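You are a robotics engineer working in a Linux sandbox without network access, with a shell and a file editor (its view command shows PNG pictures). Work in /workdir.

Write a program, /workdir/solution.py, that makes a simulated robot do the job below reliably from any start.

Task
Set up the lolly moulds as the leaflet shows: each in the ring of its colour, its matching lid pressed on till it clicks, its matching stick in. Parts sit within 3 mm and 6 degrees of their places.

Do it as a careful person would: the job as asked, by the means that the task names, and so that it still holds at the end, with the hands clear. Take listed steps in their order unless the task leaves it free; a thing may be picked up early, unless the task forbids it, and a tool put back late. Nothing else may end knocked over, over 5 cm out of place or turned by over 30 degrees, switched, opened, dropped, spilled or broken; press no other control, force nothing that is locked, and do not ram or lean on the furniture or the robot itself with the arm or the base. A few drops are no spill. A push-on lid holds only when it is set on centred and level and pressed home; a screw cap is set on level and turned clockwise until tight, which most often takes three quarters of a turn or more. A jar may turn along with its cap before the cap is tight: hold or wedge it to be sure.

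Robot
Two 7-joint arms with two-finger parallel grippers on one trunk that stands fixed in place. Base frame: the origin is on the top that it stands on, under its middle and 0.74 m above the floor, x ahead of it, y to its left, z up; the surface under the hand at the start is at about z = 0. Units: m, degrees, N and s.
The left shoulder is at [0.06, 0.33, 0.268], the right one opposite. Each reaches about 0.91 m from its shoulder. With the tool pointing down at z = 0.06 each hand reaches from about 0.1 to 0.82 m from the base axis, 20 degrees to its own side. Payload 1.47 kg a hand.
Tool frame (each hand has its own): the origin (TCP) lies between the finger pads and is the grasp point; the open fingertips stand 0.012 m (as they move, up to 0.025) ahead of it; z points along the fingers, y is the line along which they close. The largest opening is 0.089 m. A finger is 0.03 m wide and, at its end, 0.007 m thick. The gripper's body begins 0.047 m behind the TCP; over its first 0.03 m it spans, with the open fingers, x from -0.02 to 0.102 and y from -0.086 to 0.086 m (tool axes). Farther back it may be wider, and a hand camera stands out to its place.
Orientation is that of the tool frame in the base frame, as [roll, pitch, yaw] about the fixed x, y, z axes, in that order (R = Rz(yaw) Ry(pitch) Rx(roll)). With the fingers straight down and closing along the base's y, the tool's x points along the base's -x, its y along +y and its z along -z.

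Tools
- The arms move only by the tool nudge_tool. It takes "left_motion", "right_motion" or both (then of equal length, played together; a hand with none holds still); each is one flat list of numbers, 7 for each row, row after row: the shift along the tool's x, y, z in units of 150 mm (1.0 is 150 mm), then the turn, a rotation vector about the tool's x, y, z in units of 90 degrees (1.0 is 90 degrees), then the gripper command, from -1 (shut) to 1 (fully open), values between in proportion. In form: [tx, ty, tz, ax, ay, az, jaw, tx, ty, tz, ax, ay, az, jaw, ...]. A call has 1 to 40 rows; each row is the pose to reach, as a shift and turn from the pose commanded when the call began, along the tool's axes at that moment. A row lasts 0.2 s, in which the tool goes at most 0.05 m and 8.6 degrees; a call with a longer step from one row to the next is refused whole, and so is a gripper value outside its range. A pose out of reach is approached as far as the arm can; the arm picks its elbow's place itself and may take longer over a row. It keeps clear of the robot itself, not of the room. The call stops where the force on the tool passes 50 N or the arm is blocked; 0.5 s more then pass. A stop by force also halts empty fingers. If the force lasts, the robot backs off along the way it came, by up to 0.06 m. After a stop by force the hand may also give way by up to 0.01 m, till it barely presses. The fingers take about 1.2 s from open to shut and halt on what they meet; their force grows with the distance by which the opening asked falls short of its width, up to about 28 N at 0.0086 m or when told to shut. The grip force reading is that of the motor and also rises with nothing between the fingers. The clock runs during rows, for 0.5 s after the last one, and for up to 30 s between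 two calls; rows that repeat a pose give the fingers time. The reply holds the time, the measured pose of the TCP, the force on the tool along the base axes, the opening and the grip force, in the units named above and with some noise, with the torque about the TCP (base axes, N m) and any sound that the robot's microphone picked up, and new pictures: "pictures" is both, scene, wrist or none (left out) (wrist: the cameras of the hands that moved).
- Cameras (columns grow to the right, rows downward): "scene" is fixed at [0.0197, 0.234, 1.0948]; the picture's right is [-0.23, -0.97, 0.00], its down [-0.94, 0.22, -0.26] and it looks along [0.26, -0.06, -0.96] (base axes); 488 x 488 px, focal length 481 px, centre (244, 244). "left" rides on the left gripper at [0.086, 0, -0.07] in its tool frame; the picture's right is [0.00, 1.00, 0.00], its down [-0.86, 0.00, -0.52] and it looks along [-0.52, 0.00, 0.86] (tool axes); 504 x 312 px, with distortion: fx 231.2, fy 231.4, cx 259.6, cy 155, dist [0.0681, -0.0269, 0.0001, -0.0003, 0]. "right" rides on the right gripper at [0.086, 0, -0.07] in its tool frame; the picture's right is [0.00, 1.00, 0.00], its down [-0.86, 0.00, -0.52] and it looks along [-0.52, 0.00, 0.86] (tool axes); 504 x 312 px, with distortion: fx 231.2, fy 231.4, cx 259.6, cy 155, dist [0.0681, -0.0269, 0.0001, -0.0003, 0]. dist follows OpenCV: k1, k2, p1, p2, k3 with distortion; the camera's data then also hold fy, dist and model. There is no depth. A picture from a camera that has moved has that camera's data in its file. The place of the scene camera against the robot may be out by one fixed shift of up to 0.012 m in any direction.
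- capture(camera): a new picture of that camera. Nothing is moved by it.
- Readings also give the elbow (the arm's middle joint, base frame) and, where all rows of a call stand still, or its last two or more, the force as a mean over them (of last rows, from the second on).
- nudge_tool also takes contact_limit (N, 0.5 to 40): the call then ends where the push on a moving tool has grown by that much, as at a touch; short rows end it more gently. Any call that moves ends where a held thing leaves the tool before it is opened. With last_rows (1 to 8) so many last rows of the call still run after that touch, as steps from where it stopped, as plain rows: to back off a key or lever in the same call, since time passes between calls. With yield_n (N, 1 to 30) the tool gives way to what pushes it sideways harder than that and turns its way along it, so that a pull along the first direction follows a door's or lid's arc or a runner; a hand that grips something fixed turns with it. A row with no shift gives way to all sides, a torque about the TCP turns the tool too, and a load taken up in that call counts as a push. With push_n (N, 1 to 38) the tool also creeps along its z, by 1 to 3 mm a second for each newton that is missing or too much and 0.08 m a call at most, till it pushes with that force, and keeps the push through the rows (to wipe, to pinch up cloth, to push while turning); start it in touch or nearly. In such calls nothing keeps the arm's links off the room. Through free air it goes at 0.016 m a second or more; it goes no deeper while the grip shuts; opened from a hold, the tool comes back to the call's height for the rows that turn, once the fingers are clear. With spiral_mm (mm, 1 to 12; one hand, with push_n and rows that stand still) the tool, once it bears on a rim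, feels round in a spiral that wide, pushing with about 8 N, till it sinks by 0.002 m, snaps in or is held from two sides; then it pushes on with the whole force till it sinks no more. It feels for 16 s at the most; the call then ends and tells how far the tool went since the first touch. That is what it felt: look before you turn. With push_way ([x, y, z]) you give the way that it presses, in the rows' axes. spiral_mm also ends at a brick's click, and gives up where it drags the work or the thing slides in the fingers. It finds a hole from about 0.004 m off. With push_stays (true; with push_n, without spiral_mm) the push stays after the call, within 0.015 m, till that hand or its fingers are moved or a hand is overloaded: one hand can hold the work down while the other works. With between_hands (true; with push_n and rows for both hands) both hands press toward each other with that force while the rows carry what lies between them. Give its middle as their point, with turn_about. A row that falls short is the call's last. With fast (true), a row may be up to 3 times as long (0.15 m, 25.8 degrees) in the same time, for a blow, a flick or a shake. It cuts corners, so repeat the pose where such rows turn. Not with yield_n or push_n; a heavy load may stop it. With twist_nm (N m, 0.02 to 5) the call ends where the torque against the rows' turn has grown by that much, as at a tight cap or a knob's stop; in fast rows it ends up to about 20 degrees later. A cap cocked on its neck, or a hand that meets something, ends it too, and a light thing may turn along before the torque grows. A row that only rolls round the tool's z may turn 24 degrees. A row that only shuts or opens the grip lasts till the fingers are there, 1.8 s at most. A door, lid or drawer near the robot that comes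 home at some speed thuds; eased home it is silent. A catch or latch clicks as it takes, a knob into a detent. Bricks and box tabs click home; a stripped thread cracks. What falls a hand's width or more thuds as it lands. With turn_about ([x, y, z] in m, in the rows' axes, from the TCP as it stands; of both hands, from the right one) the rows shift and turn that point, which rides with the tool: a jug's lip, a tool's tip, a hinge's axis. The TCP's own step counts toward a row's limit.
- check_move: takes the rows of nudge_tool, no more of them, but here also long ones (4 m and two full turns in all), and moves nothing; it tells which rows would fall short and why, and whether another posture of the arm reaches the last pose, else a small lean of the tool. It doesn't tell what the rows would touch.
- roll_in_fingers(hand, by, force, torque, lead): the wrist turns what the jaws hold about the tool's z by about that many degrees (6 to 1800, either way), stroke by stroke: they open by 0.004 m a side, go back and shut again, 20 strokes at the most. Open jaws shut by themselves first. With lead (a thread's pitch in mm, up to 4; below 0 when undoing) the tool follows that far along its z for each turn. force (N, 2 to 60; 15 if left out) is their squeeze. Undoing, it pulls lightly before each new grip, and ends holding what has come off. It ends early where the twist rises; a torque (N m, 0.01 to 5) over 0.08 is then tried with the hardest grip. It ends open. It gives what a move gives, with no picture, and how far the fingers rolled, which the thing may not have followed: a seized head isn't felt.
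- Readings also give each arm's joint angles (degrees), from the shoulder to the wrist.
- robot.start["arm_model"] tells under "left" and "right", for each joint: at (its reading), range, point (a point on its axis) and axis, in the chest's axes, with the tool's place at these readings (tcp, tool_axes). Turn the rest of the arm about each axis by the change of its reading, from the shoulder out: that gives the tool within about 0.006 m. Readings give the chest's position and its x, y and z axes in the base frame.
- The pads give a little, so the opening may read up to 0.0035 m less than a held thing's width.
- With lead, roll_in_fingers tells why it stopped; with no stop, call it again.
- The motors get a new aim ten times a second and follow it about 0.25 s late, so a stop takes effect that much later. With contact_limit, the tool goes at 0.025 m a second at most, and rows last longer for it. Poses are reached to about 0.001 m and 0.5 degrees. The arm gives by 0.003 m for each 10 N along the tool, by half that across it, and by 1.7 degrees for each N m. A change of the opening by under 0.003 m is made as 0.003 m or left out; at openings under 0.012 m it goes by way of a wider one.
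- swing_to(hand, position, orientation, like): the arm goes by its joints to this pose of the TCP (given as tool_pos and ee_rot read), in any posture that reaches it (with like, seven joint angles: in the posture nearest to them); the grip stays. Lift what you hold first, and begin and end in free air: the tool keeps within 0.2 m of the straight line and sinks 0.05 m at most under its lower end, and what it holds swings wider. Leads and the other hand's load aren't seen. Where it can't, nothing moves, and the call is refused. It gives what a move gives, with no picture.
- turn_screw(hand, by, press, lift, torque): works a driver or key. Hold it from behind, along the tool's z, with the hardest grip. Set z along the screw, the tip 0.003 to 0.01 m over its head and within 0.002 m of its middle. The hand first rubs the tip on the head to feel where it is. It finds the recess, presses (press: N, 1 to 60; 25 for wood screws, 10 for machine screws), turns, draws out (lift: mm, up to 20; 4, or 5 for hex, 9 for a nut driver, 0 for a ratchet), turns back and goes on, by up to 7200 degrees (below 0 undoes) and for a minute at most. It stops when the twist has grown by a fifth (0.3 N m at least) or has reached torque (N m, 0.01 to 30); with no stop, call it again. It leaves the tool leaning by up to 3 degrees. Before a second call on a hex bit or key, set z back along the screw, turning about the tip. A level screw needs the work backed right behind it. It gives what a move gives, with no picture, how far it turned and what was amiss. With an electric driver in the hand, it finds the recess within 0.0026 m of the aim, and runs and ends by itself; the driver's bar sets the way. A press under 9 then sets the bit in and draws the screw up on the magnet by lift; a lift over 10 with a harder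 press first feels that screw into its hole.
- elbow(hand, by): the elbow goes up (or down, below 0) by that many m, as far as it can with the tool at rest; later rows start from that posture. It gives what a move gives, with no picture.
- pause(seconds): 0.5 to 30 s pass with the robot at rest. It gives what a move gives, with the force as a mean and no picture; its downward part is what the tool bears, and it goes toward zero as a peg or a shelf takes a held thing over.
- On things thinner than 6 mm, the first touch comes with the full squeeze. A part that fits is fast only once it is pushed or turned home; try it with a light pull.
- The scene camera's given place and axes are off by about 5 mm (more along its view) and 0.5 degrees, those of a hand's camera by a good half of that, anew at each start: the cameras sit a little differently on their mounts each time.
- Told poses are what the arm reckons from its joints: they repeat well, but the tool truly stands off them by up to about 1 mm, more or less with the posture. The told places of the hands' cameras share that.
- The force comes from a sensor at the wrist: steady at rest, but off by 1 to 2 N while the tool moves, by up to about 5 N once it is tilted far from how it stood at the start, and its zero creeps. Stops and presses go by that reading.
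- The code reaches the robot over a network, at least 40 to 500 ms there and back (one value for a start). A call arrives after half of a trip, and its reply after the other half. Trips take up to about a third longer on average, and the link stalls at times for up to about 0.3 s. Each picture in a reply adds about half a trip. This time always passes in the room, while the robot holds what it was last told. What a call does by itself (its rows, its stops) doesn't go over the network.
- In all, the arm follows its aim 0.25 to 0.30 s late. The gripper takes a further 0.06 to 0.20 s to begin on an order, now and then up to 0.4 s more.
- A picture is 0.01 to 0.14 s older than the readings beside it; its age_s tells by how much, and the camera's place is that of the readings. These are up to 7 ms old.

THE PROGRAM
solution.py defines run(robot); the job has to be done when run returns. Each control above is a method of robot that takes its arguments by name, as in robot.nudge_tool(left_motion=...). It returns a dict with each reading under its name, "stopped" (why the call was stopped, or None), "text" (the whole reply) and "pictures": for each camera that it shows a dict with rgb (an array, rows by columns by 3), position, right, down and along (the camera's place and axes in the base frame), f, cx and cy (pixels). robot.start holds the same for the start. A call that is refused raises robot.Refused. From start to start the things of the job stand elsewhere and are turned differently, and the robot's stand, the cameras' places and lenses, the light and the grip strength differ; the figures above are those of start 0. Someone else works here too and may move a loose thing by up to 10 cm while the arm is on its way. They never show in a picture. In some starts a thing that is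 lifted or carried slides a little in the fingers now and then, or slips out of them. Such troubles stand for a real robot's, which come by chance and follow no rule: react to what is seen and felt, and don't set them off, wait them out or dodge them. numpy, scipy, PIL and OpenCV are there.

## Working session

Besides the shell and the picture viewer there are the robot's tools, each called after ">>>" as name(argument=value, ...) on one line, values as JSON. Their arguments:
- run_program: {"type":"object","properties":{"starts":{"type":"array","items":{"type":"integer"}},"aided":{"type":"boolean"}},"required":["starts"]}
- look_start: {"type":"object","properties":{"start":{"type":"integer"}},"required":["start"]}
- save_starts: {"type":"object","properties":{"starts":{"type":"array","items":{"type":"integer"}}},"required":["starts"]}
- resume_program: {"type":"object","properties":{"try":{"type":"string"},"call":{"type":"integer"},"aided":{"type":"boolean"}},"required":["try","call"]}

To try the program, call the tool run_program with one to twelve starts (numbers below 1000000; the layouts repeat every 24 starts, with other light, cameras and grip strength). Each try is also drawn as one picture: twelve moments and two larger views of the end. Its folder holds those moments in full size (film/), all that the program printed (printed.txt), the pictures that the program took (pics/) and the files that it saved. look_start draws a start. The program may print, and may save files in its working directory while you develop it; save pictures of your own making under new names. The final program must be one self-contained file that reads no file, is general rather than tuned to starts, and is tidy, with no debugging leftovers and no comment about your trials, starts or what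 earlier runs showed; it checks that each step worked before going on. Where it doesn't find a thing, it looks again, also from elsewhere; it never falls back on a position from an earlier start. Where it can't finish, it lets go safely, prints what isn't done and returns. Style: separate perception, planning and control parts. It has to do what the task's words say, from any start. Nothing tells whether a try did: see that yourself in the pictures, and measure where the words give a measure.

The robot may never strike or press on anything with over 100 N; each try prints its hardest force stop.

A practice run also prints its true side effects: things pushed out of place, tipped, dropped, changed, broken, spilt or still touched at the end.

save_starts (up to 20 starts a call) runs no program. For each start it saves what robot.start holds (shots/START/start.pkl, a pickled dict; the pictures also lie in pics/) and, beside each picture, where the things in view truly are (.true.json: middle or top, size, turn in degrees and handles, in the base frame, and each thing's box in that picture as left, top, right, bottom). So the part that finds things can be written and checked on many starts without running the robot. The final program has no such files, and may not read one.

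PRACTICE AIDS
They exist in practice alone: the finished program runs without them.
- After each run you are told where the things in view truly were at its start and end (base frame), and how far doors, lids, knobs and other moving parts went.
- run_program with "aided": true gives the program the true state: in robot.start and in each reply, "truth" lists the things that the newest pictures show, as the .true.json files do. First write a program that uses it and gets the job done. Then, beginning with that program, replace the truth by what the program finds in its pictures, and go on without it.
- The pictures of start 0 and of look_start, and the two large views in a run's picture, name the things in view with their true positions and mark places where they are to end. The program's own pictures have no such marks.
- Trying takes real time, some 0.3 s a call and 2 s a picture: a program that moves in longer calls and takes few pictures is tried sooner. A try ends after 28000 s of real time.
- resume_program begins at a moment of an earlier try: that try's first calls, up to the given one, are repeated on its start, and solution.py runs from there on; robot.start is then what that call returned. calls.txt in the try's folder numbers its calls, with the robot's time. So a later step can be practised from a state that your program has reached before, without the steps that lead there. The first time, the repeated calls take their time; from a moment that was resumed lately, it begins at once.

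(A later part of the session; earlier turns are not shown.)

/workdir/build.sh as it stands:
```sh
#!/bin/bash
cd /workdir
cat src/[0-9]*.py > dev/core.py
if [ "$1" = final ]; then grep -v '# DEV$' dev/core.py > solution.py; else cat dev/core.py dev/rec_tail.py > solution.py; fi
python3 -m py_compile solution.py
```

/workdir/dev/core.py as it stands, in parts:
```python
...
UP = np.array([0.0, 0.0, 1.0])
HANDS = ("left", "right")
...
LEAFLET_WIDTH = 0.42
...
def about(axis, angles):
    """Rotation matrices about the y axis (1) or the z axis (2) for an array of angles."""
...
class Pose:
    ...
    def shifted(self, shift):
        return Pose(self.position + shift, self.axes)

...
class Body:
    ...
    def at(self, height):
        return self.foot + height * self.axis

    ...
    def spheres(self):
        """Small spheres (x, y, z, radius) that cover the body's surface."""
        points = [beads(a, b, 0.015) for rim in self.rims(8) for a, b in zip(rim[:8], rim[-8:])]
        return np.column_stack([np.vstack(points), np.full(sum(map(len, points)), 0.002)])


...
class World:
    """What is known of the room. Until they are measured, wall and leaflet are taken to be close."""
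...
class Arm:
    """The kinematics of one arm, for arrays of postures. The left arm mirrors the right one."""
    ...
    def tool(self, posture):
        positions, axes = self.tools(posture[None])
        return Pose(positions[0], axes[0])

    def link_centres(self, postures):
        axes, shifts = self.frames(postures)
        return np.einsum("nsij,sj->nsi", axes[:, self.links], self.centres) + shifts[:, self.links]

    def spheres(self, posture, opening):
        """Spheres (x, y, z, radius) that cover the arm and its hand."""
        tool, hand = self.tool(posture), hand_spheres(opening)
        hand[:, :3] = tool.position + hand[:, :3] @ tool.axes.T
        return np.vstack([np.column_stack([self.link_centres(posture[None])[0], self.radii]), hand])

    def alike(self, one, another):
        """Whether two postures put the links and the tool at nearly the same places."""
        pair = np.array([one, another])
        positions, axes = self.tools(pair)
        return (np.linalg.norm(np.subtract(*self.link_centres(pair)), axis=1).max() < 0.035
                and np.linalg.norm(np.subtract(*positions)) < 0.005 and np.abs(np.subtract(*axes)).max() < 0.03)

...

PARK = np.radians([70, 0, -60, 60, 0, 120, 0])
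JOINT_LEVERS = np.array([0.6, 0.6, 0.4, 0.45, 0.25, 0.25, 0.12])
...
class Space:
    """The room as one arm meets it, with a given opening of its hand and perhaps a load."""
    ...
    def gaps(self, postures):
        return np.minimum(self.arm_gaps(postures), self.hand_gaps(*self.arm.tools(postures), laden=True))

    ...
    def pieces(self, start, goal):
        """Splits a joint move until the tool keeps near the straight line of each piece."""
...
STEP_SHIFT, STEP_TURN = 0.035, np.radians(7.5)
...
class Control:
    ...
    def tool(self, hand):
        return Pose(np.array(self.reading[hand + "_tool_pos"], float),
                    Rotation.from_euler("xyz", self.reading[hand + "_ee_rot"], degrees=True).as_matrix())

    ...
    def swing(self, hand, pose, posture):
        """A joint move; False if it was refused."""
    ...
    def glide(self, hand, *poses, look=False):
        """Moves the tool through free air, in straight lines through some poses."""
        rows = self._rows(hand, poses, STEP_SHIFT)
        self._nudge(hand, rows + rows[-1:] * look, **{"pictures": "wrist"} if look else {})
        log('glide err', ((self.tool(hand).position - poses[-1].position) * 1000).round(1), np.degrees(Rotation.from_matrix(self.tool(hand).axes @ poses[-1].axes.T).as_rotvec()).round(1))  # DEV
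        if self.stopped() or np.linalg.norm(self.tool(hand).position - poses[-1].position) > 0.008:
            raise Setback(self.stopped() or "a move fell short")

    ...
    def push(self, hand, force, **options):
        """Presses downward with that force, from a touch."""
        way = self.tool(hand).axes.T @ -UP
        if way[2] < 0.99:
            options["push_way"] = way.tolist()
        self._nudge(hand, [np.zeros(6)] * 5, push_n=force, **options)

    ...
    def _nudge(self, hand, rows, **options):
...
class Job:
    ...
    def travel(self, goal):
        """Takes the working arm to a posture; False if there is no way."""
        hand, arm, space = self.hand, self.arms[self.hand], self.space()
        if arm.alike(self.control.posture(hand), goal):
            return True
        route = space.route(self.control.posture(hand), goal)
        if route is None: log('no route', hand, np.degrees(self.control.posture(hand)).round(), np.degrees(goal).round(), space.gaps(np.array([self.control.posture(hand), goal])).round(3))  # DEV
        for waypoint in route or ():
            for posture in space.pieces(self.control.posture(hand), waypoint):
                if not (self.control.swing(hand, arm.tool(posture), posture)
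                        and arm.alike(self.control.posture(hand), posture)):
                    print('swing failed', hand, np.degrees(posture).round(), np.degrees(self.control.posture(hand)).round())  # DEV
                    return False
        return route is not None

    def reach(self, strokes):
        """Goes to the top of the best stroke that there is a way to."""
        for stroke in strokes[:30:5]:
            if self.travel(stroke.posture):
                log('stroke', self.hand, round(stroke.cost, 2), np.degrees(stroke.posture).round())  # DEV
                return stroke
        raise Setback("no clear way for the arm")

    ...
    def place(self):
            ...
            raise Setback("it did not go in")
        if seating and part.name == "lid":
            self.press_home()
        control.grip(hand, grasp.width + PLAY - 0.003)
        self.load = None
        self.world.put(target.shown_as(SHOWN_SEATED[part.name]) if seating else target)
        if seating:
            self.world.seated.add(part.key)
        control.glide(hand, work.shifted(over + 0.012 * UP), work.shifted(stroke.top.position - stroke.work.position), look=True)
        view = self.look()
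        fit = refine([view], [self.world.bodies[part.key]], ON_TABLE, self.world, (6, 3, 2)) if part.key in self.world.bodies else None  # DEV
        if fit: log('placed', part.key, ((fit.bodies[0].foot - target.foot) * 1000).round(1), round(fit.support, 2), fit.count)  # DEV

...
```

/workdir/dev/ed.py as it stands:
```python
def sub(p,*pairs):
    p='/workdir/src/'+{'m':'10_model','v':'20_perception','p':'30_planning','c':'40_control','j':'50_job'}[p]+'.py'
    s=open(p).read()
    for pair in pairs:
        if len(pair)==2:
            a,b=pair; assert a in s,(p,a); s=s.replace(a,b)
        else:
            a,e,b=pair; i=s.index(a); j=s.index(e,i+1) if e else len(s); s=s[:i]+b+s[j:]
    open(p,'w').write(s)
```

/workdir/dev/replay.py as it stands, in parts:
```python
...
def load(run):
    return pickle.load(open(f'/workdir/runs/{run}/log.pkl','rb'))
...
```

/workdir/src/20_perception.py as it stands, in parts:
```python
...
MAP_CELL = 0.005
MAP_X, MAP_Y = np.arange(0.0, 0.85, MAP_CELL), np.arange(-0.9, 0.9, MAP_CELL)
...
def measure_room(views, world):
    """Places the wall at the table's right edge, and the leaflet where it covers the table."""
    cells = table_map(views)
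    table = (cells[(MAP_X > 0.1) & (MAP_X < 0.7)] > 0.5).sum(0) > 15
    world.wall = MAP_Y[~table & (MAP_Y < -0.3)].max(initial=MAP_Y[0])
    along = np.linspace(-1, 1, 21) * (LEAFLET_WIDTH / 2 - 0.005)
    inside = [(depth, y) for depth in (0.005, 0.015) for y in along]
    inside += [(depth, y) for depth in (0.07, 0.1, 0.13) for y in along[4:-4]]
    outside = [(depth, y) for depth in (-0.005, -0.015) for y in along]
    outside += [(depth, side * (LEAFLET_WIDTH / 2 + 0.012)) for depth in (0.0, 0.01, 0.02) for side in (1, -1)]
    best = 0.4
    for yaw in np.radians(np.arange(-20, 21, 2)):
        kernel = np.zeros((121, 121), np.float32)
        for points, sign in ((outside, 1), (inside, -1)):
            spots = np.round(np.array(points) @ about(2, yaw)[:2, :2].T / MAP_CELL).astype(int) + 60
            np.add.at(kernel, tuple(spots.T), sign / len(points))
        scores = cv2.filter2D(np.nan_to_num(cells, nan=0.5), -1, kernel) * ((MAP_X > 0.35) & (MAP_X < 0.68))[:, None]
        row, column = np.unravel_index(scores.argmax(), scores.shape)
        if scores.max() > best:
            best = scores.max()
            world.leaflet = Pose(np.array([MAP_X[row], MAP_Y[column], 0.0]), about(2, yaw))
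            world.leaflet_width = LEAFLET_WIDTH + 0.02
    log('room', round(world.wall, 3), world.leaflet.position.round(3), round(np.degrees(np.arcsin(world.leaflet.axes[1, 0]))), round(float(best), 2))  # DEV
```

```bash
cd /workdir/dev && cat t_map.py; python3 - <<'E'
from replay import *
log=load('012_start0')
start=log[0][2]
arms={h:Arm(h,start['arm_model'][h],start['chest position']) for h in HANDS}
w=World(); w.leaflet=Pose(np.array([0.45,0,0]),np.eye(3))
for p in ([70,0,-60,60,0,120,0],[15,-10,0,70,0,120,0],[20,-12,0,72,0,120,0],[20,-15,0,75,0,120,0],[25,-15,-10,75,0,120,0],[20,-20,0,85,0,115,0],[10,-20,0,85,0,115,0]):
    q=np.radians(p)
    s=Space(w,arms['right'],arms['left'].spheres(q,0.089),0.089)
    sp=arms['right'].spheres(q,0.089)
    print(p,arms['right'].tool(q).position.round(3),s.gaps(q[None]).round(3),'ymin',(sp[:,1]-sp[:,3]).min().round(3),'ymax',(sp[:,1]+sp[:,3]).max().round(3),'zmin far',(sp[sp[:,0]>0.2,2]-sp[sp[:,0]>0.2,3]).min().round(3))
E
python3 t_map.py 012_start0 012_start1
```

```text
from replay import *
core.log=print
ims=[]
for run in sys.argv[1:]:
    vs,c=views_of(load(run)); vs=vs[:6]; w=World(); measure_room(vs,w)
    im=np.repeat((np.nan_to_num(table_map(vs),nan=0.2)[...,None]*250).astype(np.uint8),3,2)
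    p=[(w.leaflet.position+w.leaflet.axes[:,1]*s*0.21)[:2] for s in (1,-1)]
    p=[(int((q[1]+0.9)/0.005),int(q[0]/0.005)) for q in p]
    cv2.line(im,p[0],p[1],(255,0,0),1); im[:,int((w.wall+0.9)/0.005)]=(0,0,255)
    ims.append(im[::-1,::-1])
save(ims,'a.png',3)
[70, 0, -60, 60, 0, 120, 0] [ 0.44  -0.263  0.553] [0.003] ymin -0.445 ymax -0.179 zmin far 0.54
[15, -10, 0, 70, 0, 120, 0] [ 0.383 -0.243  0.557] [-0.004] ymin -0.452 ymax -0.16 zmin far 0.544
[20, -12, 0, 72, 0, 120, 0] [ 0.365 -0.219  0.557] [-0.006] ymin -0.454 ymax -0.137 zmin far 0.544
[20, -15, 0, 75, 0, 120, 0] [ 0.35  -0.224  0.556] [-0.011] ymin -0.459 ymax -0.143 zmin far 0.543
[25, -15, -10, 75, 0, 120, 0] [ 0.362 -0.26   0.555] [-0.023] ymin -0.471 ymax -0.18 zmin far 0.54
[20, -20, 0, 85, 0, 115, 0] [ 0.344 -0.226  0.53 ] [-0.02] ymin -0.468 ymax -0.145 zmin far 0.517
[10, -20, 0, 85, 0, 115, 0] [ 0.358 -0.277  0.53 ] [-0.015] ymin -0.463 ymax -0.194 zmin far 0.517
room -0.465 [0.545 0.355 0.   ] 2 0.69
room -0.65 [0.535 0.22  0.   ] -4 0.87
```

View /workdir/dev/a.png

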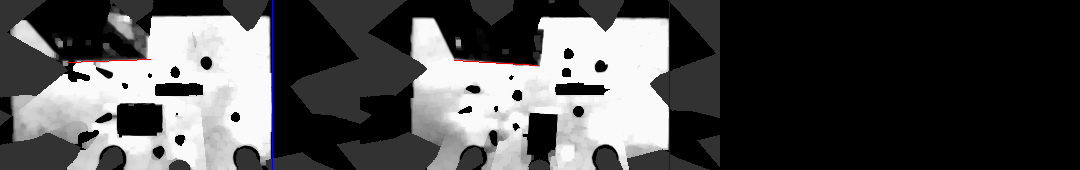

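```bash
cd /workdir/dev && python3 - <<'E'
from replay import *
log=load('012_start0')
start=log[0][2]
arms={h:Arm(h,start['arm_model'][h],start['chest position']) for h in HANDS}
w=World(); w.leaflet=Pose(np.array([0.45,0,0]),np.eye(3))
for p in ([12,10,0,45,0,125,0],[12,10,0,50,0,120,0],[15,10,-5,45,0,125,0],[15,10,0,45,0,125,0],[10,12,0,45,0,123,0],[5,12,0,45,0,123,0]):
    q=np.radians(p)
    s=Space(w,arms['right'],arms['left'].spheres(q,0.089),0.089)
    sp=arms['right'].spheres(q,0.089)
    print(p,arms['right'].tool(q).position.round(3),s.gaps(q[None]).round(3),'ymin',(sp[:,1]-sp[:,3]).min().round(3),'ymax',(sp[:,1]+sp[:,3]).max().round(3),'zmin far',(sp[sp[:,0]>0.2,2]-sp[sp[:,0]>0.2,3]).min().round(3))
print(np.degrees(arms['right'].low),np.degrees(arms['right'].high))
E
```

```text
[12, 10, 0, 45, 0, 125, 0] [ 0.466 -0.244  0.561] [0.016] ymin -0.432 ymax -0.16 zmin far 0.548
[12, 10, 0, 50, 0, 120, 0] [ 0.487 -0.239  0.539] [0.016] ymin -0.432 ymax -0.156 zmin far 0.526
[15, 10, -5, 45, 0, 125, 0] [ 0.467 -0.253  0.561] [0.016] ymin -0.432 ymax -0.169 zmin far 0.547
[15, 10, 0, 45, 0, 125, 0] [ 0.46  -0.223  0.561] [0.022] ymin -0.426 ymax -0.14 zmin far 0.548
[10, 12, 0, 45, 0, 123, 0] [ 0.487 -0.255  0.548] [0.014] ymin -0.434 ymax -0.171 zmin far 0.536
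[5, 12, 0, 45, 0, 123, 0] [ 0.492 -0.292  0.548] [0.003] ymin -0.445 ymax -0.196 zmin far 0.536
[-175. -116. -175.   -3. -175.  -95. -175.] [175. 118. 175. 181. 175. 178. 175.]
```

```bash
cd /workdir/dev && python3 - <<'E'
from ed import sub
sub('p',("PARK = np.radians([70, 0, -60, 60, 0, 120, 0])","PARK = np.radians([12, 10, 0, 47, 0, 123, 0])"))
sub('m',('''        """Whether two postures put the links and the tool at nearly the same places."""''','''        """Whether two postures put the elbow, the forearm and the tool at nearly the same places."""'''),
 ("np.linalg.norm(np.subtract(*self.link_centres(pair)), axis=1).max() < 0.035","np.linalg.norm(np.subtract(*self.link_centres(pair)), axis=1)[self.links > 2].max() < 0.035"))
sub('v',('''    best = 0.4
    for yaw in np.radians(np.arange(-20, 21, 2)):''','''    log('room\'''','''    best = 0.4
    for yaw in np.radians(np.arange(-20, 21, 2)):
        kernel = np.zeros((121, 121), np.float32)
        for points, sign in ((outside, 1), (inside, -1)):
            spots = np.round(np.array(points) @ about(2, yaw)[:2, :2].T / MAP_CELL).astype(int) + 60
            np.add.at(kernel, tuple(spots.T), sign / len(points))
        scores = cv2.filter2D(np.nan_to_num(cells, nan=0.5), -1, kernel) * ((MAP_X > 0.35) & (MAP_X < 0.68))[:, None]
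        if scores.max() > best:
            best = scores.max()
            row, column = np.unravel_index(scores.argmax(), scores.shape)
            frame = Pose(np.array([MAP_X[row], MAP_Y[column], 0.0]), about(2, yaw))
            likely = MAP_Y[(scores > best - 0.04).any(0)] - MAP_Y[column]
            world.leaflet = frame.shifted(frame.axes[:, 1] * (likely[0] + likely[-1]) / 2)
            world.leaflet_width = LEAFLET_WIDTH + likely[-1] - likely[0]
'''),("round(float(best), 2))","round(float(best), 2), round(world.leaflet_width, 3))"))
sub('c',('''    def _rows(self''','''    def rise(self, hand, height):
        """Moves the tool straight up from where it was last told to be, which lies lower after a push."""
        self._nudge(hand, self._rows(hand, [self.tool(hand).shifted(height * UP)], STEP_SHIFT))

    def _rows(self'''))
sub('j',('''    def travel(self, goal):''','''    def reach(self''','''    def travel(self, goal):
        """Takes the working arm to a posture; False if there is no way."""
        hand, arm, space = self.hand, self.arms[self.hand], self.space()
        route = []
        for _ in range(LONGEST_ROUTE):
            present = self.control.posture(hand)
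            if arm.alike(present, goal):
                return True
            route = route or space.route(present, goal)
            if route is None:
                log('no route', hand, np.degrees(present).round(), np.degrees(goal).round(), space.gaps(np.array([present, goal])).round(3))  # DEV
                return False
            route = space.pieces(present, route[0]) + route[1:]
            posture = route.pop(0)
            if not (self.control.swing(hand, arm.tool(posture), posture)
                    and arm.alike(self.control.posture(hand), posture)):
                print('swing failed', hand, np.degrees(present).round(), np.degrees(posture).round(), np.degrees(self.control.posture(hand)).round())  # DEV
                return False
            if np.abs(self.control.posture(hand) - posture).max() > np.radians(10):
                route = []
        return False

'''),("ATTEMPTS = 5\n","ATTEMPTS = 5\nLONGEST_ROUTE = 12\n"),
('''            self.world.seated.add(part.key)
''','''            self.world.seated.add(part.key)
        if seating and part.name == "lid":
            control.rise(hand, 0.04)
'''),
("control.glide(hand, work.shifted(over + 0.012 * UP), work.shifted(stroke.top.position - stroke.work.position), look=True)\n        view","control.glide(hand, work.shifted(over + 0.012 * UP), work.shifted(stroke.top.position - stroke.work.position), look=True)\n        view"))
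E
cd .. && ./build.sh && cd dev && python3 t_map.py 012_start0 012_start1
```

```text
room -0.465 [0.546 0.34  0.   ] 2 0.69 0.53
room -0.65 [0.534 0.21  0.   ] -4 0.87 0.47
```

>>> run_program(starts=[2,3,4,5,6,7,8,9,10,11,12,13], aided=true)

```text
start 2: the program ran to its end; ended at 130 s after 97 calls; force stops 0; side effects: ly mould yellow is still touched; picture: runs/013_start2/film.png
truly, at the start (base frame, m): lolly stand middle [0.258, -0.003, 0.021], turned -94.0 degrees; red lolly mould middle [0.425, 0.334, 0.038], turned 164.0 degrees; red lolly stick middle [0.394, -0.213, 0.064], turned -88.0 degrees; orange lolly mould middle [0.399, 0.068, 0.038], turned 57.0 degrees; orange lolly stick middle [0.39, -0.099, 0.064], turned -88.0 degrees; yellow lolly mould middle [0.127, 0.183, 0.038], turned -49.0 degrees; yellow lolly stick middle [0.396, -0.251, 0.064], turned -88.0 degrees; green lolly mould middle [0.311, 0.369, 0.038], turned 73.0 degrees; green lolly stick middle [0.397, -0.289, 0.064], turned -88.0 degrees; blue lolly mould middle [0.471, -0.011, 0.038], turned -175.0 degrees; blue lolly stick middle [0.392, -0.137, 0.064], turned -88.0 degrees; purple lolly mould middle [0.304, 0.264, 0.038], turned 35.0 degrees; purple lolly stick middle [0.393, -0.175, 0.064], turned -88.0 degrees; red mould lid middle [0.28, -0.309, 0.012], turned -120.0 degrees; orange mould lid middle [0.456, -0.416, 0.012], turned 27.0 degrees; yellow mould lid middle [0.561, -0.028, 0.012], turned 26.0 degrees
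truly, at the end (base frame, m): lolly stand middle [0.258, -0.003, 0.021], turned -94.0 degrees; red lolly mould middle [0.425, 0.334, 0.038], turned 164.0 degrees; red lolly stick middle [0.394, -0.213, 0.064], turned -88.0 degrees; orange lolly mould middle [0.293, -0.005, 0.044], turned 56.0 degrees; orange lolly stick middle [0.39, -0.099, 0.064], turned -88.0 degrees; yellow lolly mould middle [0.127, 0.184, 0.182], turned -50.0 degrees; yellow lolly stick middle [0.396, -0.251, 0.064], turned -88.0 degrees; green lolly mould middle [0.311, 0.369, 0.038], turned 73.0 degrees; green lolly stick middle [0.397, -0.289, 0.064], turned -88.0 degrees; blue lolly mould middle [0.224, 0.0, 0.044], turned -130.0 degrees; blue lolly stick middle [0.392, -0.137, 0.064], turned -88.0 degrees; purple lolly mould middle [0.304, 0.264, 0.038], turned 35.0 degrees; purple lolly stick middle [0.393, -0.175, 0.064], turned -88.0 degrees; red mould lid middle [0.28, -0.309, 0.012], turned -120.0 degrees; orange mould lid middle [0.456, -0.416, 0.012], turned 27.0 degrees; yellow mould lid middle [0.561, -0.028, 0.012], turned 26.0 degrees
d left [122. -42. -32. 148. 158. -71. -45.] [ 38.  33.  37.  79. 160. -75. -44.] [122. -42. -32. 148. 158. -71. -45.]
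REFUSED swing_to it found no way there; nothing moved
swing failed left [122. -42. -32. 148. 158. -71. -45.] [ 30.  37.  52.  80. 151. -77. -38.] [122. -42. -32. 148. 158. -71. -45.]
REFUSED swing_to it found no way there; nothing moved
swing failed left [122. -42. -32. 148. 158. -71. -45.] [ 27.  40.  59.  80. 146. -79. -34.] [122. -42. -32. 148. 158. -71. -45.]
REFUSED swing_to it found no way there; nothing moved
swing failed left [122. -42. -32. 148. 158. -71. -45.] [ 37.  33.  39.  79. 159. -75. 151.] [122. -42. -32. 148. 158. -71. -45.]
REFUSED swing_to it found no way there; nothing moved
swing failed left [122. -42. -32. 148. 158. -71. -45.] [ 41.  32.  31.  78. 163. -74. 148.] [122. -42. -32. 148. 158. -71. -45.]
yellow mould: no clear way for the arm
REFUSED swing_to it found no way there; nothing moved
swing failed left [122. -42. -32. 148. 158. -71. -45.] [ 37.  33.  39.  79. 159. -75. -29.] [122. -42. -32. 148. 158. -71. -45.]
REFUSED swing_to it found no way there; nothing moved
swing failed left [122. -42. -32. 148. 158. -71. -45.] [ 38.  33.  37.  79. 160. -75. -44.] [122. -42. -32. 148. 158. -71. -45.]
REFUSED swing_to it found no way there; nothing moved
swing failed left [122. -42. -32. 148. 158. -71. -45.] [ 30.  37.  52.  80. 151. -77. -38.] [122. -42. -32. 148. 158. -71. -45.]
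REFUSED swing_to it found no way there; nothing moved
swing failed left [122. -42. -32. 148. 158. -71. -45.] [ 27.  40.  59.  80. 146. -79. -34.] [122. -42. -32. 148. 158. -71. -45.]
REFUSED swing_to it found no way there; nothing moved
swing failed left [122. -42. -32. 148. 158. -71. -45.] [ 37.  33.  39.  79. 159. -75. 151.] [122. -42. -32. 148. 158. -71. -45.]
REFUSED swing_to it found no way there; nothing moved
swing failed left [122. -42. -32. 148. 158. -71. -45.] [ 41.  32.  31.  78. 163. -74. 148.] [122. -42. -32. 148. 158. -71. -45.]
yellow mould: no clear way for the arm
Traceback (most recent call last):
  File "solution.py", line 1571, in run
    _run(r)
    ~~~~^^^
  File "solution.py", line 1534, in run
    Job(robot).run()
    ~~~~~~~~~~~~~~^^
  File "solution.py", line 1527, in run
    self.set_up((name, colour))
    ~~~~~~~~~~~^^^^^^^^^^^^^^^^
  File "solution.py", line 1517, in set_up
    if self.load: raise Setback('stuck with load')  # DEV
                  ^^^^^^^^^^^^^^^^^^^^^^^^^^^^^^^^
<run_path>.Setback: stuck with load

start 3: the program ran to its end; ended at 116 s after 91 calls; force stops 0; side effects: ly mould yellow is still touched; picture: runs/013_start3/film.png
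truly, at the start (base frame, m): lolly stand middle [0.26, 0.09, 0.021], turned -90.0 degrees; red lolly mould middle [0.447, 0.125, 0.038], turned 123.0 degrees; red lolly stick middle [0.387, -0.125, 0.064], turned -87.0 degrees; orange lolly mould middle [0.255, 0.411, 0.038], turned -121.0 degrees; orange lolly stick middle [0.381, -0.012, 0.064], turned -87.0 degrees; yellow lolly mould middle [0.146, 0.232, 0.038], turned 101.0 degrees; yellow lolly stick middle [0.389, -0.163, 0.064], turned -87.0 degrees; green lolly mould middle [0.29, 0.267, 0.038], turned 125.0 degrees; green lolly stick middle [0.391, -0.201, 0.064], turned -87.0 degrees; blue lolly mould middle [0.381, 0.332, 0.038], turned 6.0 degrees; blue lolly stick middle [0.383, -0.049, 0.064], turned -87.0 degrees; purple lolly mould middle [0.328, 0.505, 0.038], turned -132.0 degrees; purple lolly stick middle [0.385, -0.087, 0.064], turned -87.0 degrees; red mould lid middle [0.271, -0.147, 0.012], turned -11.0 degrees; orange mould lid middle [0.159, -0.209, 0.012], turned -89.0 degrees; yellow mould lid middle [0.522, 0.027, 0.012], turned 79.0 degrees
truly, at the end (base frame, m): lolly stand middle [0.26, 0.09, 0.021], turned -90.0 degrees; red lolly mould middle [0.293, 0.159, 0.044], turned 138.0 degrees; red lolly stick middle [0.387, -0.125, 0.064], turned -87.0 degrees; orange lolly mould middle [0.255, 0.411, 0.038], turned -121.0 degrees; orange lolly stick middle [0.381, -0.012, 0.064], turned -87.0 degrees; yellow lolly mould middle [0.146, 0.233, 0.182], turned 102.0 degrees; yellow lolly stick middle [0.389, -0.163, 0.064], turned -87.0 degrees; green lolly mould middle [0.29, 0.267, 0.038], turned 125.0 degrees; green lolly stick middle [0.391, -0.201, 0.064], turned -87.0 degrees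; blue lolly mould middle [0.381, 0.332, 0.038], turned 6.0 degrees; blue lolly stick middle [0.383, -0.049, 0.064], turned -87.0 degrees; purple lolly mould middle [0.328, 0.505, 0.038], turned -132.0 degrees; purple lolly stick middle [0.385, -0.087, 0.064], turned -87.0 degrees; red mould lid middle [0.271, -0.147, 0.012], turned -11.0 degrees; orange mould lid middle [0.159, -0.209, 0.012], turned -89.0 degrees; yellow mould lid middle [0.522, 0.027, 0.012], turned 79.0 degrees
d left [ 84. -42. -18. 151. 167. -70. 166.] [  9.  20.  55. 102. 162. -68.  70.] [ 84. -42. -18. 151. 167. -70. 166.]
REFUSED swing_to it found no way there; nothing moved
swing failed left [ 84. -42. -18. 151. 167. -70. 166.] [ 12.  19.  52. 101. 164. -67.  38.] [ 84. -42. -18. 151. 167. -70. 166.]
REFUSED swing_to it found no way there; nothing moved
swing failed left [ 84. -42. -18. 151. 167. -70. 166.] [  9.  20.  56. 102. 162. -68.  10.] [ 84. -42. -18. 151. 167. -70. 166.]
REFUSED swing_to it found no way there; nothing moved
swing failed left [ 84. -42. -18. 151. 167. -70. 166.] [ 11.  19.  54. 102. 163. -68.  -6.] [ 84. -42. -18. 151. 167. -70. 166.]
REFUSED swing_to it found no way there; nothing moved
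swing failed left [ 84. -42. -18. 151. 167. -70. 166.] [ 18.  17.  44. 101. 167. -67.  35.] [ 84. -42. -18. 151. 167. -70. 166.]
yellow mould: no clear way for the arm
REFUSED swing_to it found no way there; nothing moved
swing failed left [ 84. -42. -18. 151. 167. -70. 166.] [ 11.  20.  54. 101. 163. -68. 114.] [ 84. -42. -18. 151. 167. -70. 166.]
REFUSED swing_to it found no way there; nothing moved
swing failed left [ 84. -42. -18. 151. 167. -70. 166.] [  9.  20.  55. 102. 162. -68.  70.] [ 84. -42. -18. 151. 167. -70. 166.]
REFUSED swing_to it found no way there; nothing moved
swing failed left [ 84. -42. -18. 151. 167. -70. 166.] [ 12.  19.  52. 101. 164. -67.  38.] [ 84. -42. -18. 151. 167. -70. 166.]
REFUSED swing_to it found no way there; nothing moved
swing failed left [ 84. -42. -18. 151. 167. -70. 166.] [  9.  20.  56. 102. 162. -68.  10.] [ 84. -42. -18. 151. 167. -70. 166.]
REFUSED swing_to it found no way there; nothing moved
swing failed left [ 84. -42. -18. 151. 167. -70. 166.] [ 11.  19.  54. 102. 163. -68.  -6.] [ 84. -42. -18. 151. 167. -70. 166.]
REFUSED swing_to it found no way there; nothing moved
swing failed left [ 84. -42. -18. 151. 167. -70. 166.] [ 18.  17.  44. 101. 167. -67.  35.] [ 84. -42. -18. 151. 167. -70. 166.]
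yellow mould: no clear way for the arm
Traceback (most recent call last):
  File "solution.py", line 1571, in run
    _run(r)
    ~~~~^^^
  File "solution.py", line 1534, in run
    Job(robot).run()
    ~~~~~~~~~~~~~~^^
  File "solution.py", line 1527, in run
    self.set_up((name, colour))
    ~~~~~~~~~~~^^^^^^^^^^^^^^^^
  File "solution.py", line 1517, in set_up
    if self.load: raise Setback('stuck with load')  # DEV
                  ^^^^^^^^^^^^^^^^^^^^^^^^^^^^^^^^
<run_path>.Setback: stuck with load

start 4: the program ran to its end; ended at 163 s after 89 calls; force stops 0; side effects: none; picture: runs/013_start4/film.png
truly, at the start (base frame, m): lolly stand middle [0.188, -0.104, 0.021], turned -61.0 degrees; red lolly mould middle [0.266, 0.133, 0.038], turned 152.0 degrees; red lolly stick middle [0.47, -0.265, 0.064], turned -93.0 degrees; orange lolly mould middle [0.48, 0.188, 0.038], turned -125.0 degrees; orange lolly stick middle [0.477, -0.151, 0.064], turned -93.0 degrees; yellow lolly mould middle [0.484, 0.065, 0.038], turned 67.0 degrees; yellow lolly stick middle [0.468, -0.303, 0.064], turned -93.0 degrees; green lolly mould middle [0.152, 0.12, 0.038], turned -86.0 degrees; green lolly stick middle [0.466, -0.341, 0.064], turned -93.0 degrees; blue lolly mould middle [0.195, 0.229, 0.038], turned 170.0 degrees; blue lolly stick middle [0.475, -0.189, 0.064], turned -93.0 degrees; purple lolly mould middle [0.401, 0.256, 0.038], turned -92.0 degrees; purple lolly stick middle [0.473, -0.227, 0.064], turned -93.0 degrees; orange mould lid middle [0.249, -0.509, 0.012], turned 22.0 degrees; yellow mould lid middle [0.309, -0.399, 0.012], turned -105.0 degrees; green mould lid middle [0.014, -0.204, 0.012], turned 112.0 degrees
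truly, at the end (base frame, m): lolly stand middle [0.188, -0.104, 0.021], turned -61.0 degrees; red lolly mould middle [0.184, -0.028, 0.044], turned -119.0 degrees; red lolly stick middle [0.47, -0.265, 0.064], turned -93.0 degrees; orange lolly mould middle [0.219, -0.088, 0.044], turned -35.0 degrees; orange lolly stick middle [0.477, -0.151, 0.064], turned -93.0 degrees; yellow lolly mould middle [0.252, -0.147, 0.044], turned 67.0 degrees; yellow lolly stick middle [0.468, -0.303, 0.064], turned -93.0 degrees; green lolly mould middle [0.125, -0.06, 0.044], turned -102.0 degrees; green lolly stick middle [0.466, -0.341, 0.064], turned -93.0 degrees; blue lolly mould middle [0.232, 0.266, 0.019], turned 139.0 degrees; blue lolly stick middle [0.475, -0.189, 0.064], turned -93.0 degrees; purple lolly mould middle [0.401, 0.256, 0.038], turned -92.0 degrees; purple lolly stick middle [0.473, -0.227, 0.064], turned -93.0 degrees; orange mould lid middle [0.249, -0.509, 0.012], turned 22.0 degrees; yellow mould lid middle [0.309, -0.399, 0.012], turned -105.0 degrees; green mould lid middle [0.014, -0.204, 0.012], turned 112.0 degrees
  NOTE call 88 161.5 stopped in row 6 (right hand): the held thing left the tool {}
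blue mould: stopped in row 6 (right hand): the held thing left the tool; the commanded pose is now the measured one
exception occurred:

Traceback (most recent call last):
  File "solution.py", line 1571, in run
    _run(r)
    ~~~~^^^
  File "solution.py", line 1534, in run
    Job(robot).run()
    ~~~~~~~~~~~~~~^^
  File "solution.py", line 1527, in run
    self.set_up((name, colour))
    ~~~~~~~~~~~^^^^^^^^^^^^^^^^
  File "solution.py", line 1514, in set_up
    self.recover()
    ~~~~~~~~~~~~^^
  File "solution.py", line 1495, in recover
    self.look()
    ~~~~~~~~~^^
  File "solution.py", line 1325, in look
    self.check_load(view)
    ~~~~~~~~~~~~~~~^^^^^^
  File "solution.py", line 1404, in check_load
    raise Setback("it slipped from the fingers")
<run_path>.Setback: it slipped from the fingers

start 5: the program ran to its end; ended at 392 s after 261 calls; force stops 0; side effects: none; picture: runs/013_start5/film.png
truly, at the start (base frame, m): lolly stand middle [0.209, 0.167, 0.021], turned -15.0 degrees; red lolly mould middle [0.368, 0.322, 0.038], turned -137.0 degrees; red lolly stick middle [0.395, -0.069, 0.064], turned -90.0 degrees; orange lolly mould middle [0.175, 0.419, 0.038], turned -76.0 degrees; orange lolly stick middle [0.395, 0.045, 0.064], turned -90.0 degrees; yellow lolly mould middle [0.343, 0.564, 0.038], turned 36.0 degrees; yellow lolly stick middle [0.395, -0.107, 0.064], turned -90.0 degrees; green lolly mould middle [0.255, 0.306, 0.038], turned 17.0 degrees; green lolly stick middle [0.395, -0.145, 0.064], turned -90.0 degrees; blue lolly mould middle [0.384, 0.241, 0.038], turned 78.0 degrees; blue lolly stick middle [0.395, 0.007, 0.064], turned -90.0 degrees; purple lolly mould middle [0.092, 0.501, 0.038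], turned 42.0 degrees; purple lolly stick middle [0.395, -0.031, 0.064], turned -90.0 degrees; red mould lid middle [0.135, -0.056, 0.012], turned 152.0 degrees; orange mould lid middle [0.323, -0.226, 0.012], turned -150.0 degrees; yellow mould lid middle [0.38, 0.123, 0.012], turned 60.0 degrees
truly, at the end (base frame, m): lolly stand middle [0.209, 0.167, 0.021], turned -15.0 degrees; red lolly mould middle [0.368, 0.322, 0.038], turned -137.0 degrees; red lolly stick middle [0.395, -0.069, 0.064], turned -90.0 degrees; orange lolly mould middle [0.218, 0.2, 0.044], turned -94.0 degrees; orange lolly stick middle [0.218, 0.2, 0.079], turned -106.0 degrees; yellow lolly mould middle [0.343, 0.564, 0.038], turned 36.0 degrees; yellow lolly stick middle [0.395, -0.107, 0.064], turned -90.0 degrees; green lolly mould middle [0.135, 0.151, 0.044], turned -88.0 degrees; green lolly stick middle [0.135, 0.151, 0.079], turned 164.0 degrees; blue lolly mould middle [0.2, 0.134, 0.044], turned 108.0 degrees; blue lolly stick middle [0.201, 0.134, 0.079], turned -75.0 degrees; purple lolly mould middle [0.267, 0.116, 0.044], turned 13.0 degrees; purple lolly stick middle [0.267, 0.116, 0.079], turned -106.0 degrees; red mould lid middle [0.135, -0.056, 0.012], turned 152.0 degrees; orange mould lid middle [0.218, 0.2, 0.083], turned -51.0 degrees; yellow mould lid middle [0.38, 0.123, 0.012], turned 60.0 degrees
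77.  74.  29. -34.] [ 15.  10.  -5.  46.   1. 123.  -1.]
REFUSED swing_to it found no way there; nothing moved
swing failed left [ 15.  10.  -5.  46.   1. 123.  -1.] [-41.   9.  50.  83.  86.  30.  51.] [ 15.  10.  -5.  46.   1. 123.  -1.]
red mould: no clear way for the arm
special ('mould', 'red') [ 0.367  0.321 -0.   ] left 1 0 True
REFUSED swing_to it found no way there; nothing moved
swing failed left [ 15.  10.  -5.  46.   1. 123.  -1.] [-36.  12.  48.  76.  74.  29.  -5.] [ 15.  10.  -5.  46.   1. 123.  -1.]
REFUSED swing_to it found no way there; nothing moved
swing failed left [ 15.  10.  -5.  46.   1. 123.  -1.] [-36.  12.  48.  76.  75.  29. -13.] [ 15.  10.  -5.  46.   1. 123.  -1.]
REFUSED swing_to it found no way there; nothing moved
swing failed left [ 15.  10.  -5.  46.   1. 123.  -1.] [-36.  12.  48.  76.  75.  29.  17.] [ 15.  10.  -5.  46.   1. 123.  -1.]
REFUSED swing_to it found no way there; nothing moved
swing failed left [ 15.  10.  -5.  46.   1. 123.  -1.] [-25.  16.  39.  70.  62.  48.  -1.] [ 15.  10.  -5.  46.   1. 123.  -1.]
REFUSED swing_to it found no way there; nothing moved
swing failed left [ 15.  10.  -5.  46.   1. 123.  -1.] [-35.  13.  48.  77.  74.  29. -34.] [ 15.  10.  -5.  46.   1. 123.  -1.]
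REFUSED swing_to it found no way there; nothing moved
swing failed left [ 15.  10.  -5.  46.   1. 123.  -1.] [-41.   9.  50.  83.  86.  30.  51.] [ 15.  10.  -5.  46.   1. 123.  -1.]
red mould: no clear way for the arm
special ('mould', 'orange') [ 0.175  0.418 -0.   ] left 1 0 True
swing failed left [ 15.  10.  -5.  46.   1. 123.  -1.] [ 12. -16. -15.  98.  82.  27. -10.] [ 102.  -29.  -84.   60. -168.  -32. -146.]
swing failed left [ 77. -31. -69.  83. -84. -42. -88.] [ 54. -35. -54. 105.  -2. -51. -31.] [ 71. -49. -49. 105.   2. -51. -58.]
special ('mould', 'purple') [0.093 0.498 0.   ] left 1 0 True
REFUSED swing_to it found no way there; nothing moved
swing failed left [-19. -41. -35. 146. 156. -71. -38.] [ -57.   12.  112.  122.  167.  -63. -119.] [-19. -41. -35. 146. 156. -71. -38.]
REFUSED swing_to it found no way there; nothing moved
swing failed left [-19. -41. -35. 146. 156. -71. -38.] [-54.  14. 110. 122. 166. -64.  33.] [-19. -41. -35. 146. 156. -71. -38.]
REFUSED swing_to it found no way there; nothing moved
swing failed left [-19. -41. -35. 146. 156. -71. -38.] [-53.  15. 110. 122. 164. -64.  50.] [-19. -41. -35. 146. 156. -71. -38.]
Not done: red mould, yellow mould, red lid, yellow lid, red stick, yellow stick

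start 6: the program ran to its end; ended at 184 s after 125 calls; force stops 0; side effects: ly mould orange is still touched; picture: runs/013_start6/film.png
truly, at the start (base frame, m): lolly stand middle [0.2, -0.015, 0.021], turned -23.0 degrees; red lolly mould middle [0.301, 0.185, 0.038], turned -130.0 degrees; red lolly stick middle [0.434, -0.151, 0.064], turned -112.0 degrees; orange lolly mould middle [0.166, 0.228, 0.038], turned -22.0 degrees; orange lolly stick middle [0.476, -0.045, 0.064], turned -112.0 degrees; yellow lolly mould middle [0.476, 0.126, 0.038], turned -2.0 degrees; yellow lolly stick middle [0.42, -0.186, 0.064], turned -112.0 degrees; green lolly mould middle [0.398, 0.059, 0.038], turned 53.0 degrees; green lolly stick middle [0.406, -0.221, 0.064], turned -112.0 degrees; blue lolly mould middle [0.219, 0.324, 0.038], turned 77.0 degrees; blue lolly stick middle [0.462, -0.08, 0.064], turned -112.0 degrees; purple lolly mould middle [0.374, 0.204, 0.038], turned 106.0 degrees; purple lolly stick middle [0.448, -0.115, 0.064], turned -112.0 degrees; red mould lid middle [0.019, -0.163, 0.012], turned 11.0 degrees; orange mould lid middle [0.116, -0.19, 0.012], turned 132.0 degrees; yellow mould lid middle [0.474, 0.053, 0.012], turned -84.0 degrees
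truly, at the end (base frame, m): lolly stand middle [0.2, -0.015, 0.021], turned -23.0 degrees; red lolly mould middle [0.151, 0.042, 0.044], turned -55.0 degrees; red lolly stick middle [0.434, -0.151, 0.064], turned -112.0 degrees; orange lolly mould middle [0.165, 0.228, 0.182], turned -21.0 degrees; orange lolly stick middle [0.476, -0.045, 0.064], turned -112.0 degrees; yellow lolly mould middle [0.276, -0.01, 0.044], turned -1.0 degrees; yellow lolly stick middle [0.42, -0.186, 0.064], turned -112.0 degrees; green lolly mould middle [0.125, -0.02, 0.044], turned 113.0 degrees; green lolly stick middle [0.406, -0.221, 0.064], turned -112.0 degrees; blue lolly mould middle [0.219, 0.324, 0.038], turned 77.0 degrees; blue lolly stick middle [0.462, -0.08, 0.064], turned -112.0 degrees; purple lolly mould middle [0.249, -0.074, 0.044], turned 92.0 degrees; purple lolly stick middle [0.448, -0.115, 0.064], turned -112.0 degrees; red mould lid middle [0.019, -0.163, 0.012], turned 11.0 degrees; orange mould lid middle [0.116, -0.19, 0.012], turned 132.0 degrees; yellow mould lid middle [0.474, 0.053, 0.012], turned -84.0 degrees
162. -71. -11.] [  5.  14.  68. 110. 166. -65.  49.] [ 93. -42. -26. 150. 162. -71. -11.]
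REFUSED swing_to it found no way there; nothing moved
swing failed left [ 93. -42. -26. 150. 162. -71. -11.] [  4.  15.  70. 110. 165. -65.  65.] [ 93. -42. -26. 150. 162. -71. -11.]
REFUSED swing_to it found no way there; nothing moved
swing failed left [ 93. -42. -26. 150. 162. -71. -11.] [  1.  17.  75. 111. 162. -66.  37.] [ 93. -42. -26. 150. 162. -71. -11.]
REFUSED swing_to it found no way there; nothing moved
swing failed left [ 93. -42. -26. 150. 162. -71. -11.] [  16.   10.   54.  110.  171.  -64. -122.] [ 93. -42. -26. 150. 162. -71. -11.]
REFUSED swing_to it found no way there; nothing moved
swing failed left [ 93. -42. -26. 150. 162. -71. -11.] [   0.   18.   76.  111.  161.  -66. -126.] [ 93. -42. -26. 150. 162. -71. -11.]
orange mould: no clear way for the arm
REFUSED swing_to it found no way there; nothing moved
swing failed left [ 93. -42. -26. 150. 162. -71. -11.] [  6.  13.  66. 110. 167. -65.  33.] [ 93. -42. -26. 150. 162. -71. -11.]
REFUSED swing_to it found no way there; nothing moved
swing failed left [ 93. -42. -26. 150. 162. -71. -11.] [  5.  14.  68. 110. 166. -65.  49.] [ 93. -42. -26. 150. 162. -71. -11.]
REFUSED swing_to it found no way there; nothing moved
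swing failed left [ 93. -42. -26. 150. 162. -71. -11.] [  4.  15.  70. 110. 165. -65.  65.] [ 93. -42. -26. 150. 162. -71. -11.]
REFUSED swing_to it found no way there; nothing moved
swing failed left [ 93. -42. -26. 150. 162. -71. -11.] [  1.  17.  75. 111. 162. -66.  37.] [ 93. -42. -26. 150. 162. -71. -11.]
REFUSED swing_to it found no way there; nothing moved
swing failed left [ 93. -42. -26. 150. 162. -71. -11.] [  16.   10.   54.  110.  171.  -64. -122.] [ 93. -42. -26. 150. 162. -71. -11.]
REFUSED swing_to it found no way there; nothing moved
swing failed left [ 93. -42. -26. 150. 162. -71. -11.] [   0.   18.   76.  111.  161.  -66. -126.] [ 93. -42. -26. 150. 162. -71. -11.]
orange mould: no clear way for the arm
Traceback (most recent call last):
  File "solution.py", line 1571, in run
    _run(r)
    ~~~~^^^
  File "solution.py", line 1534, in run
    Job(robot).run()
    ~~~~~~~~~~~~~~^^
  File "solution.py", line 1527, in run
    self.set_up((name, colour))
    ~~~~~~~~~~~^^^^^^^^^^^^^^^^
  File "solution.py", line 1517, in set_up
    if self.load: raise Setback('stuck with load')  # DEV
                  ^^^^^^^^^^^^^^^^^^^^^^^^^^^^^^^^
<run_path>.Setback: stuck with load

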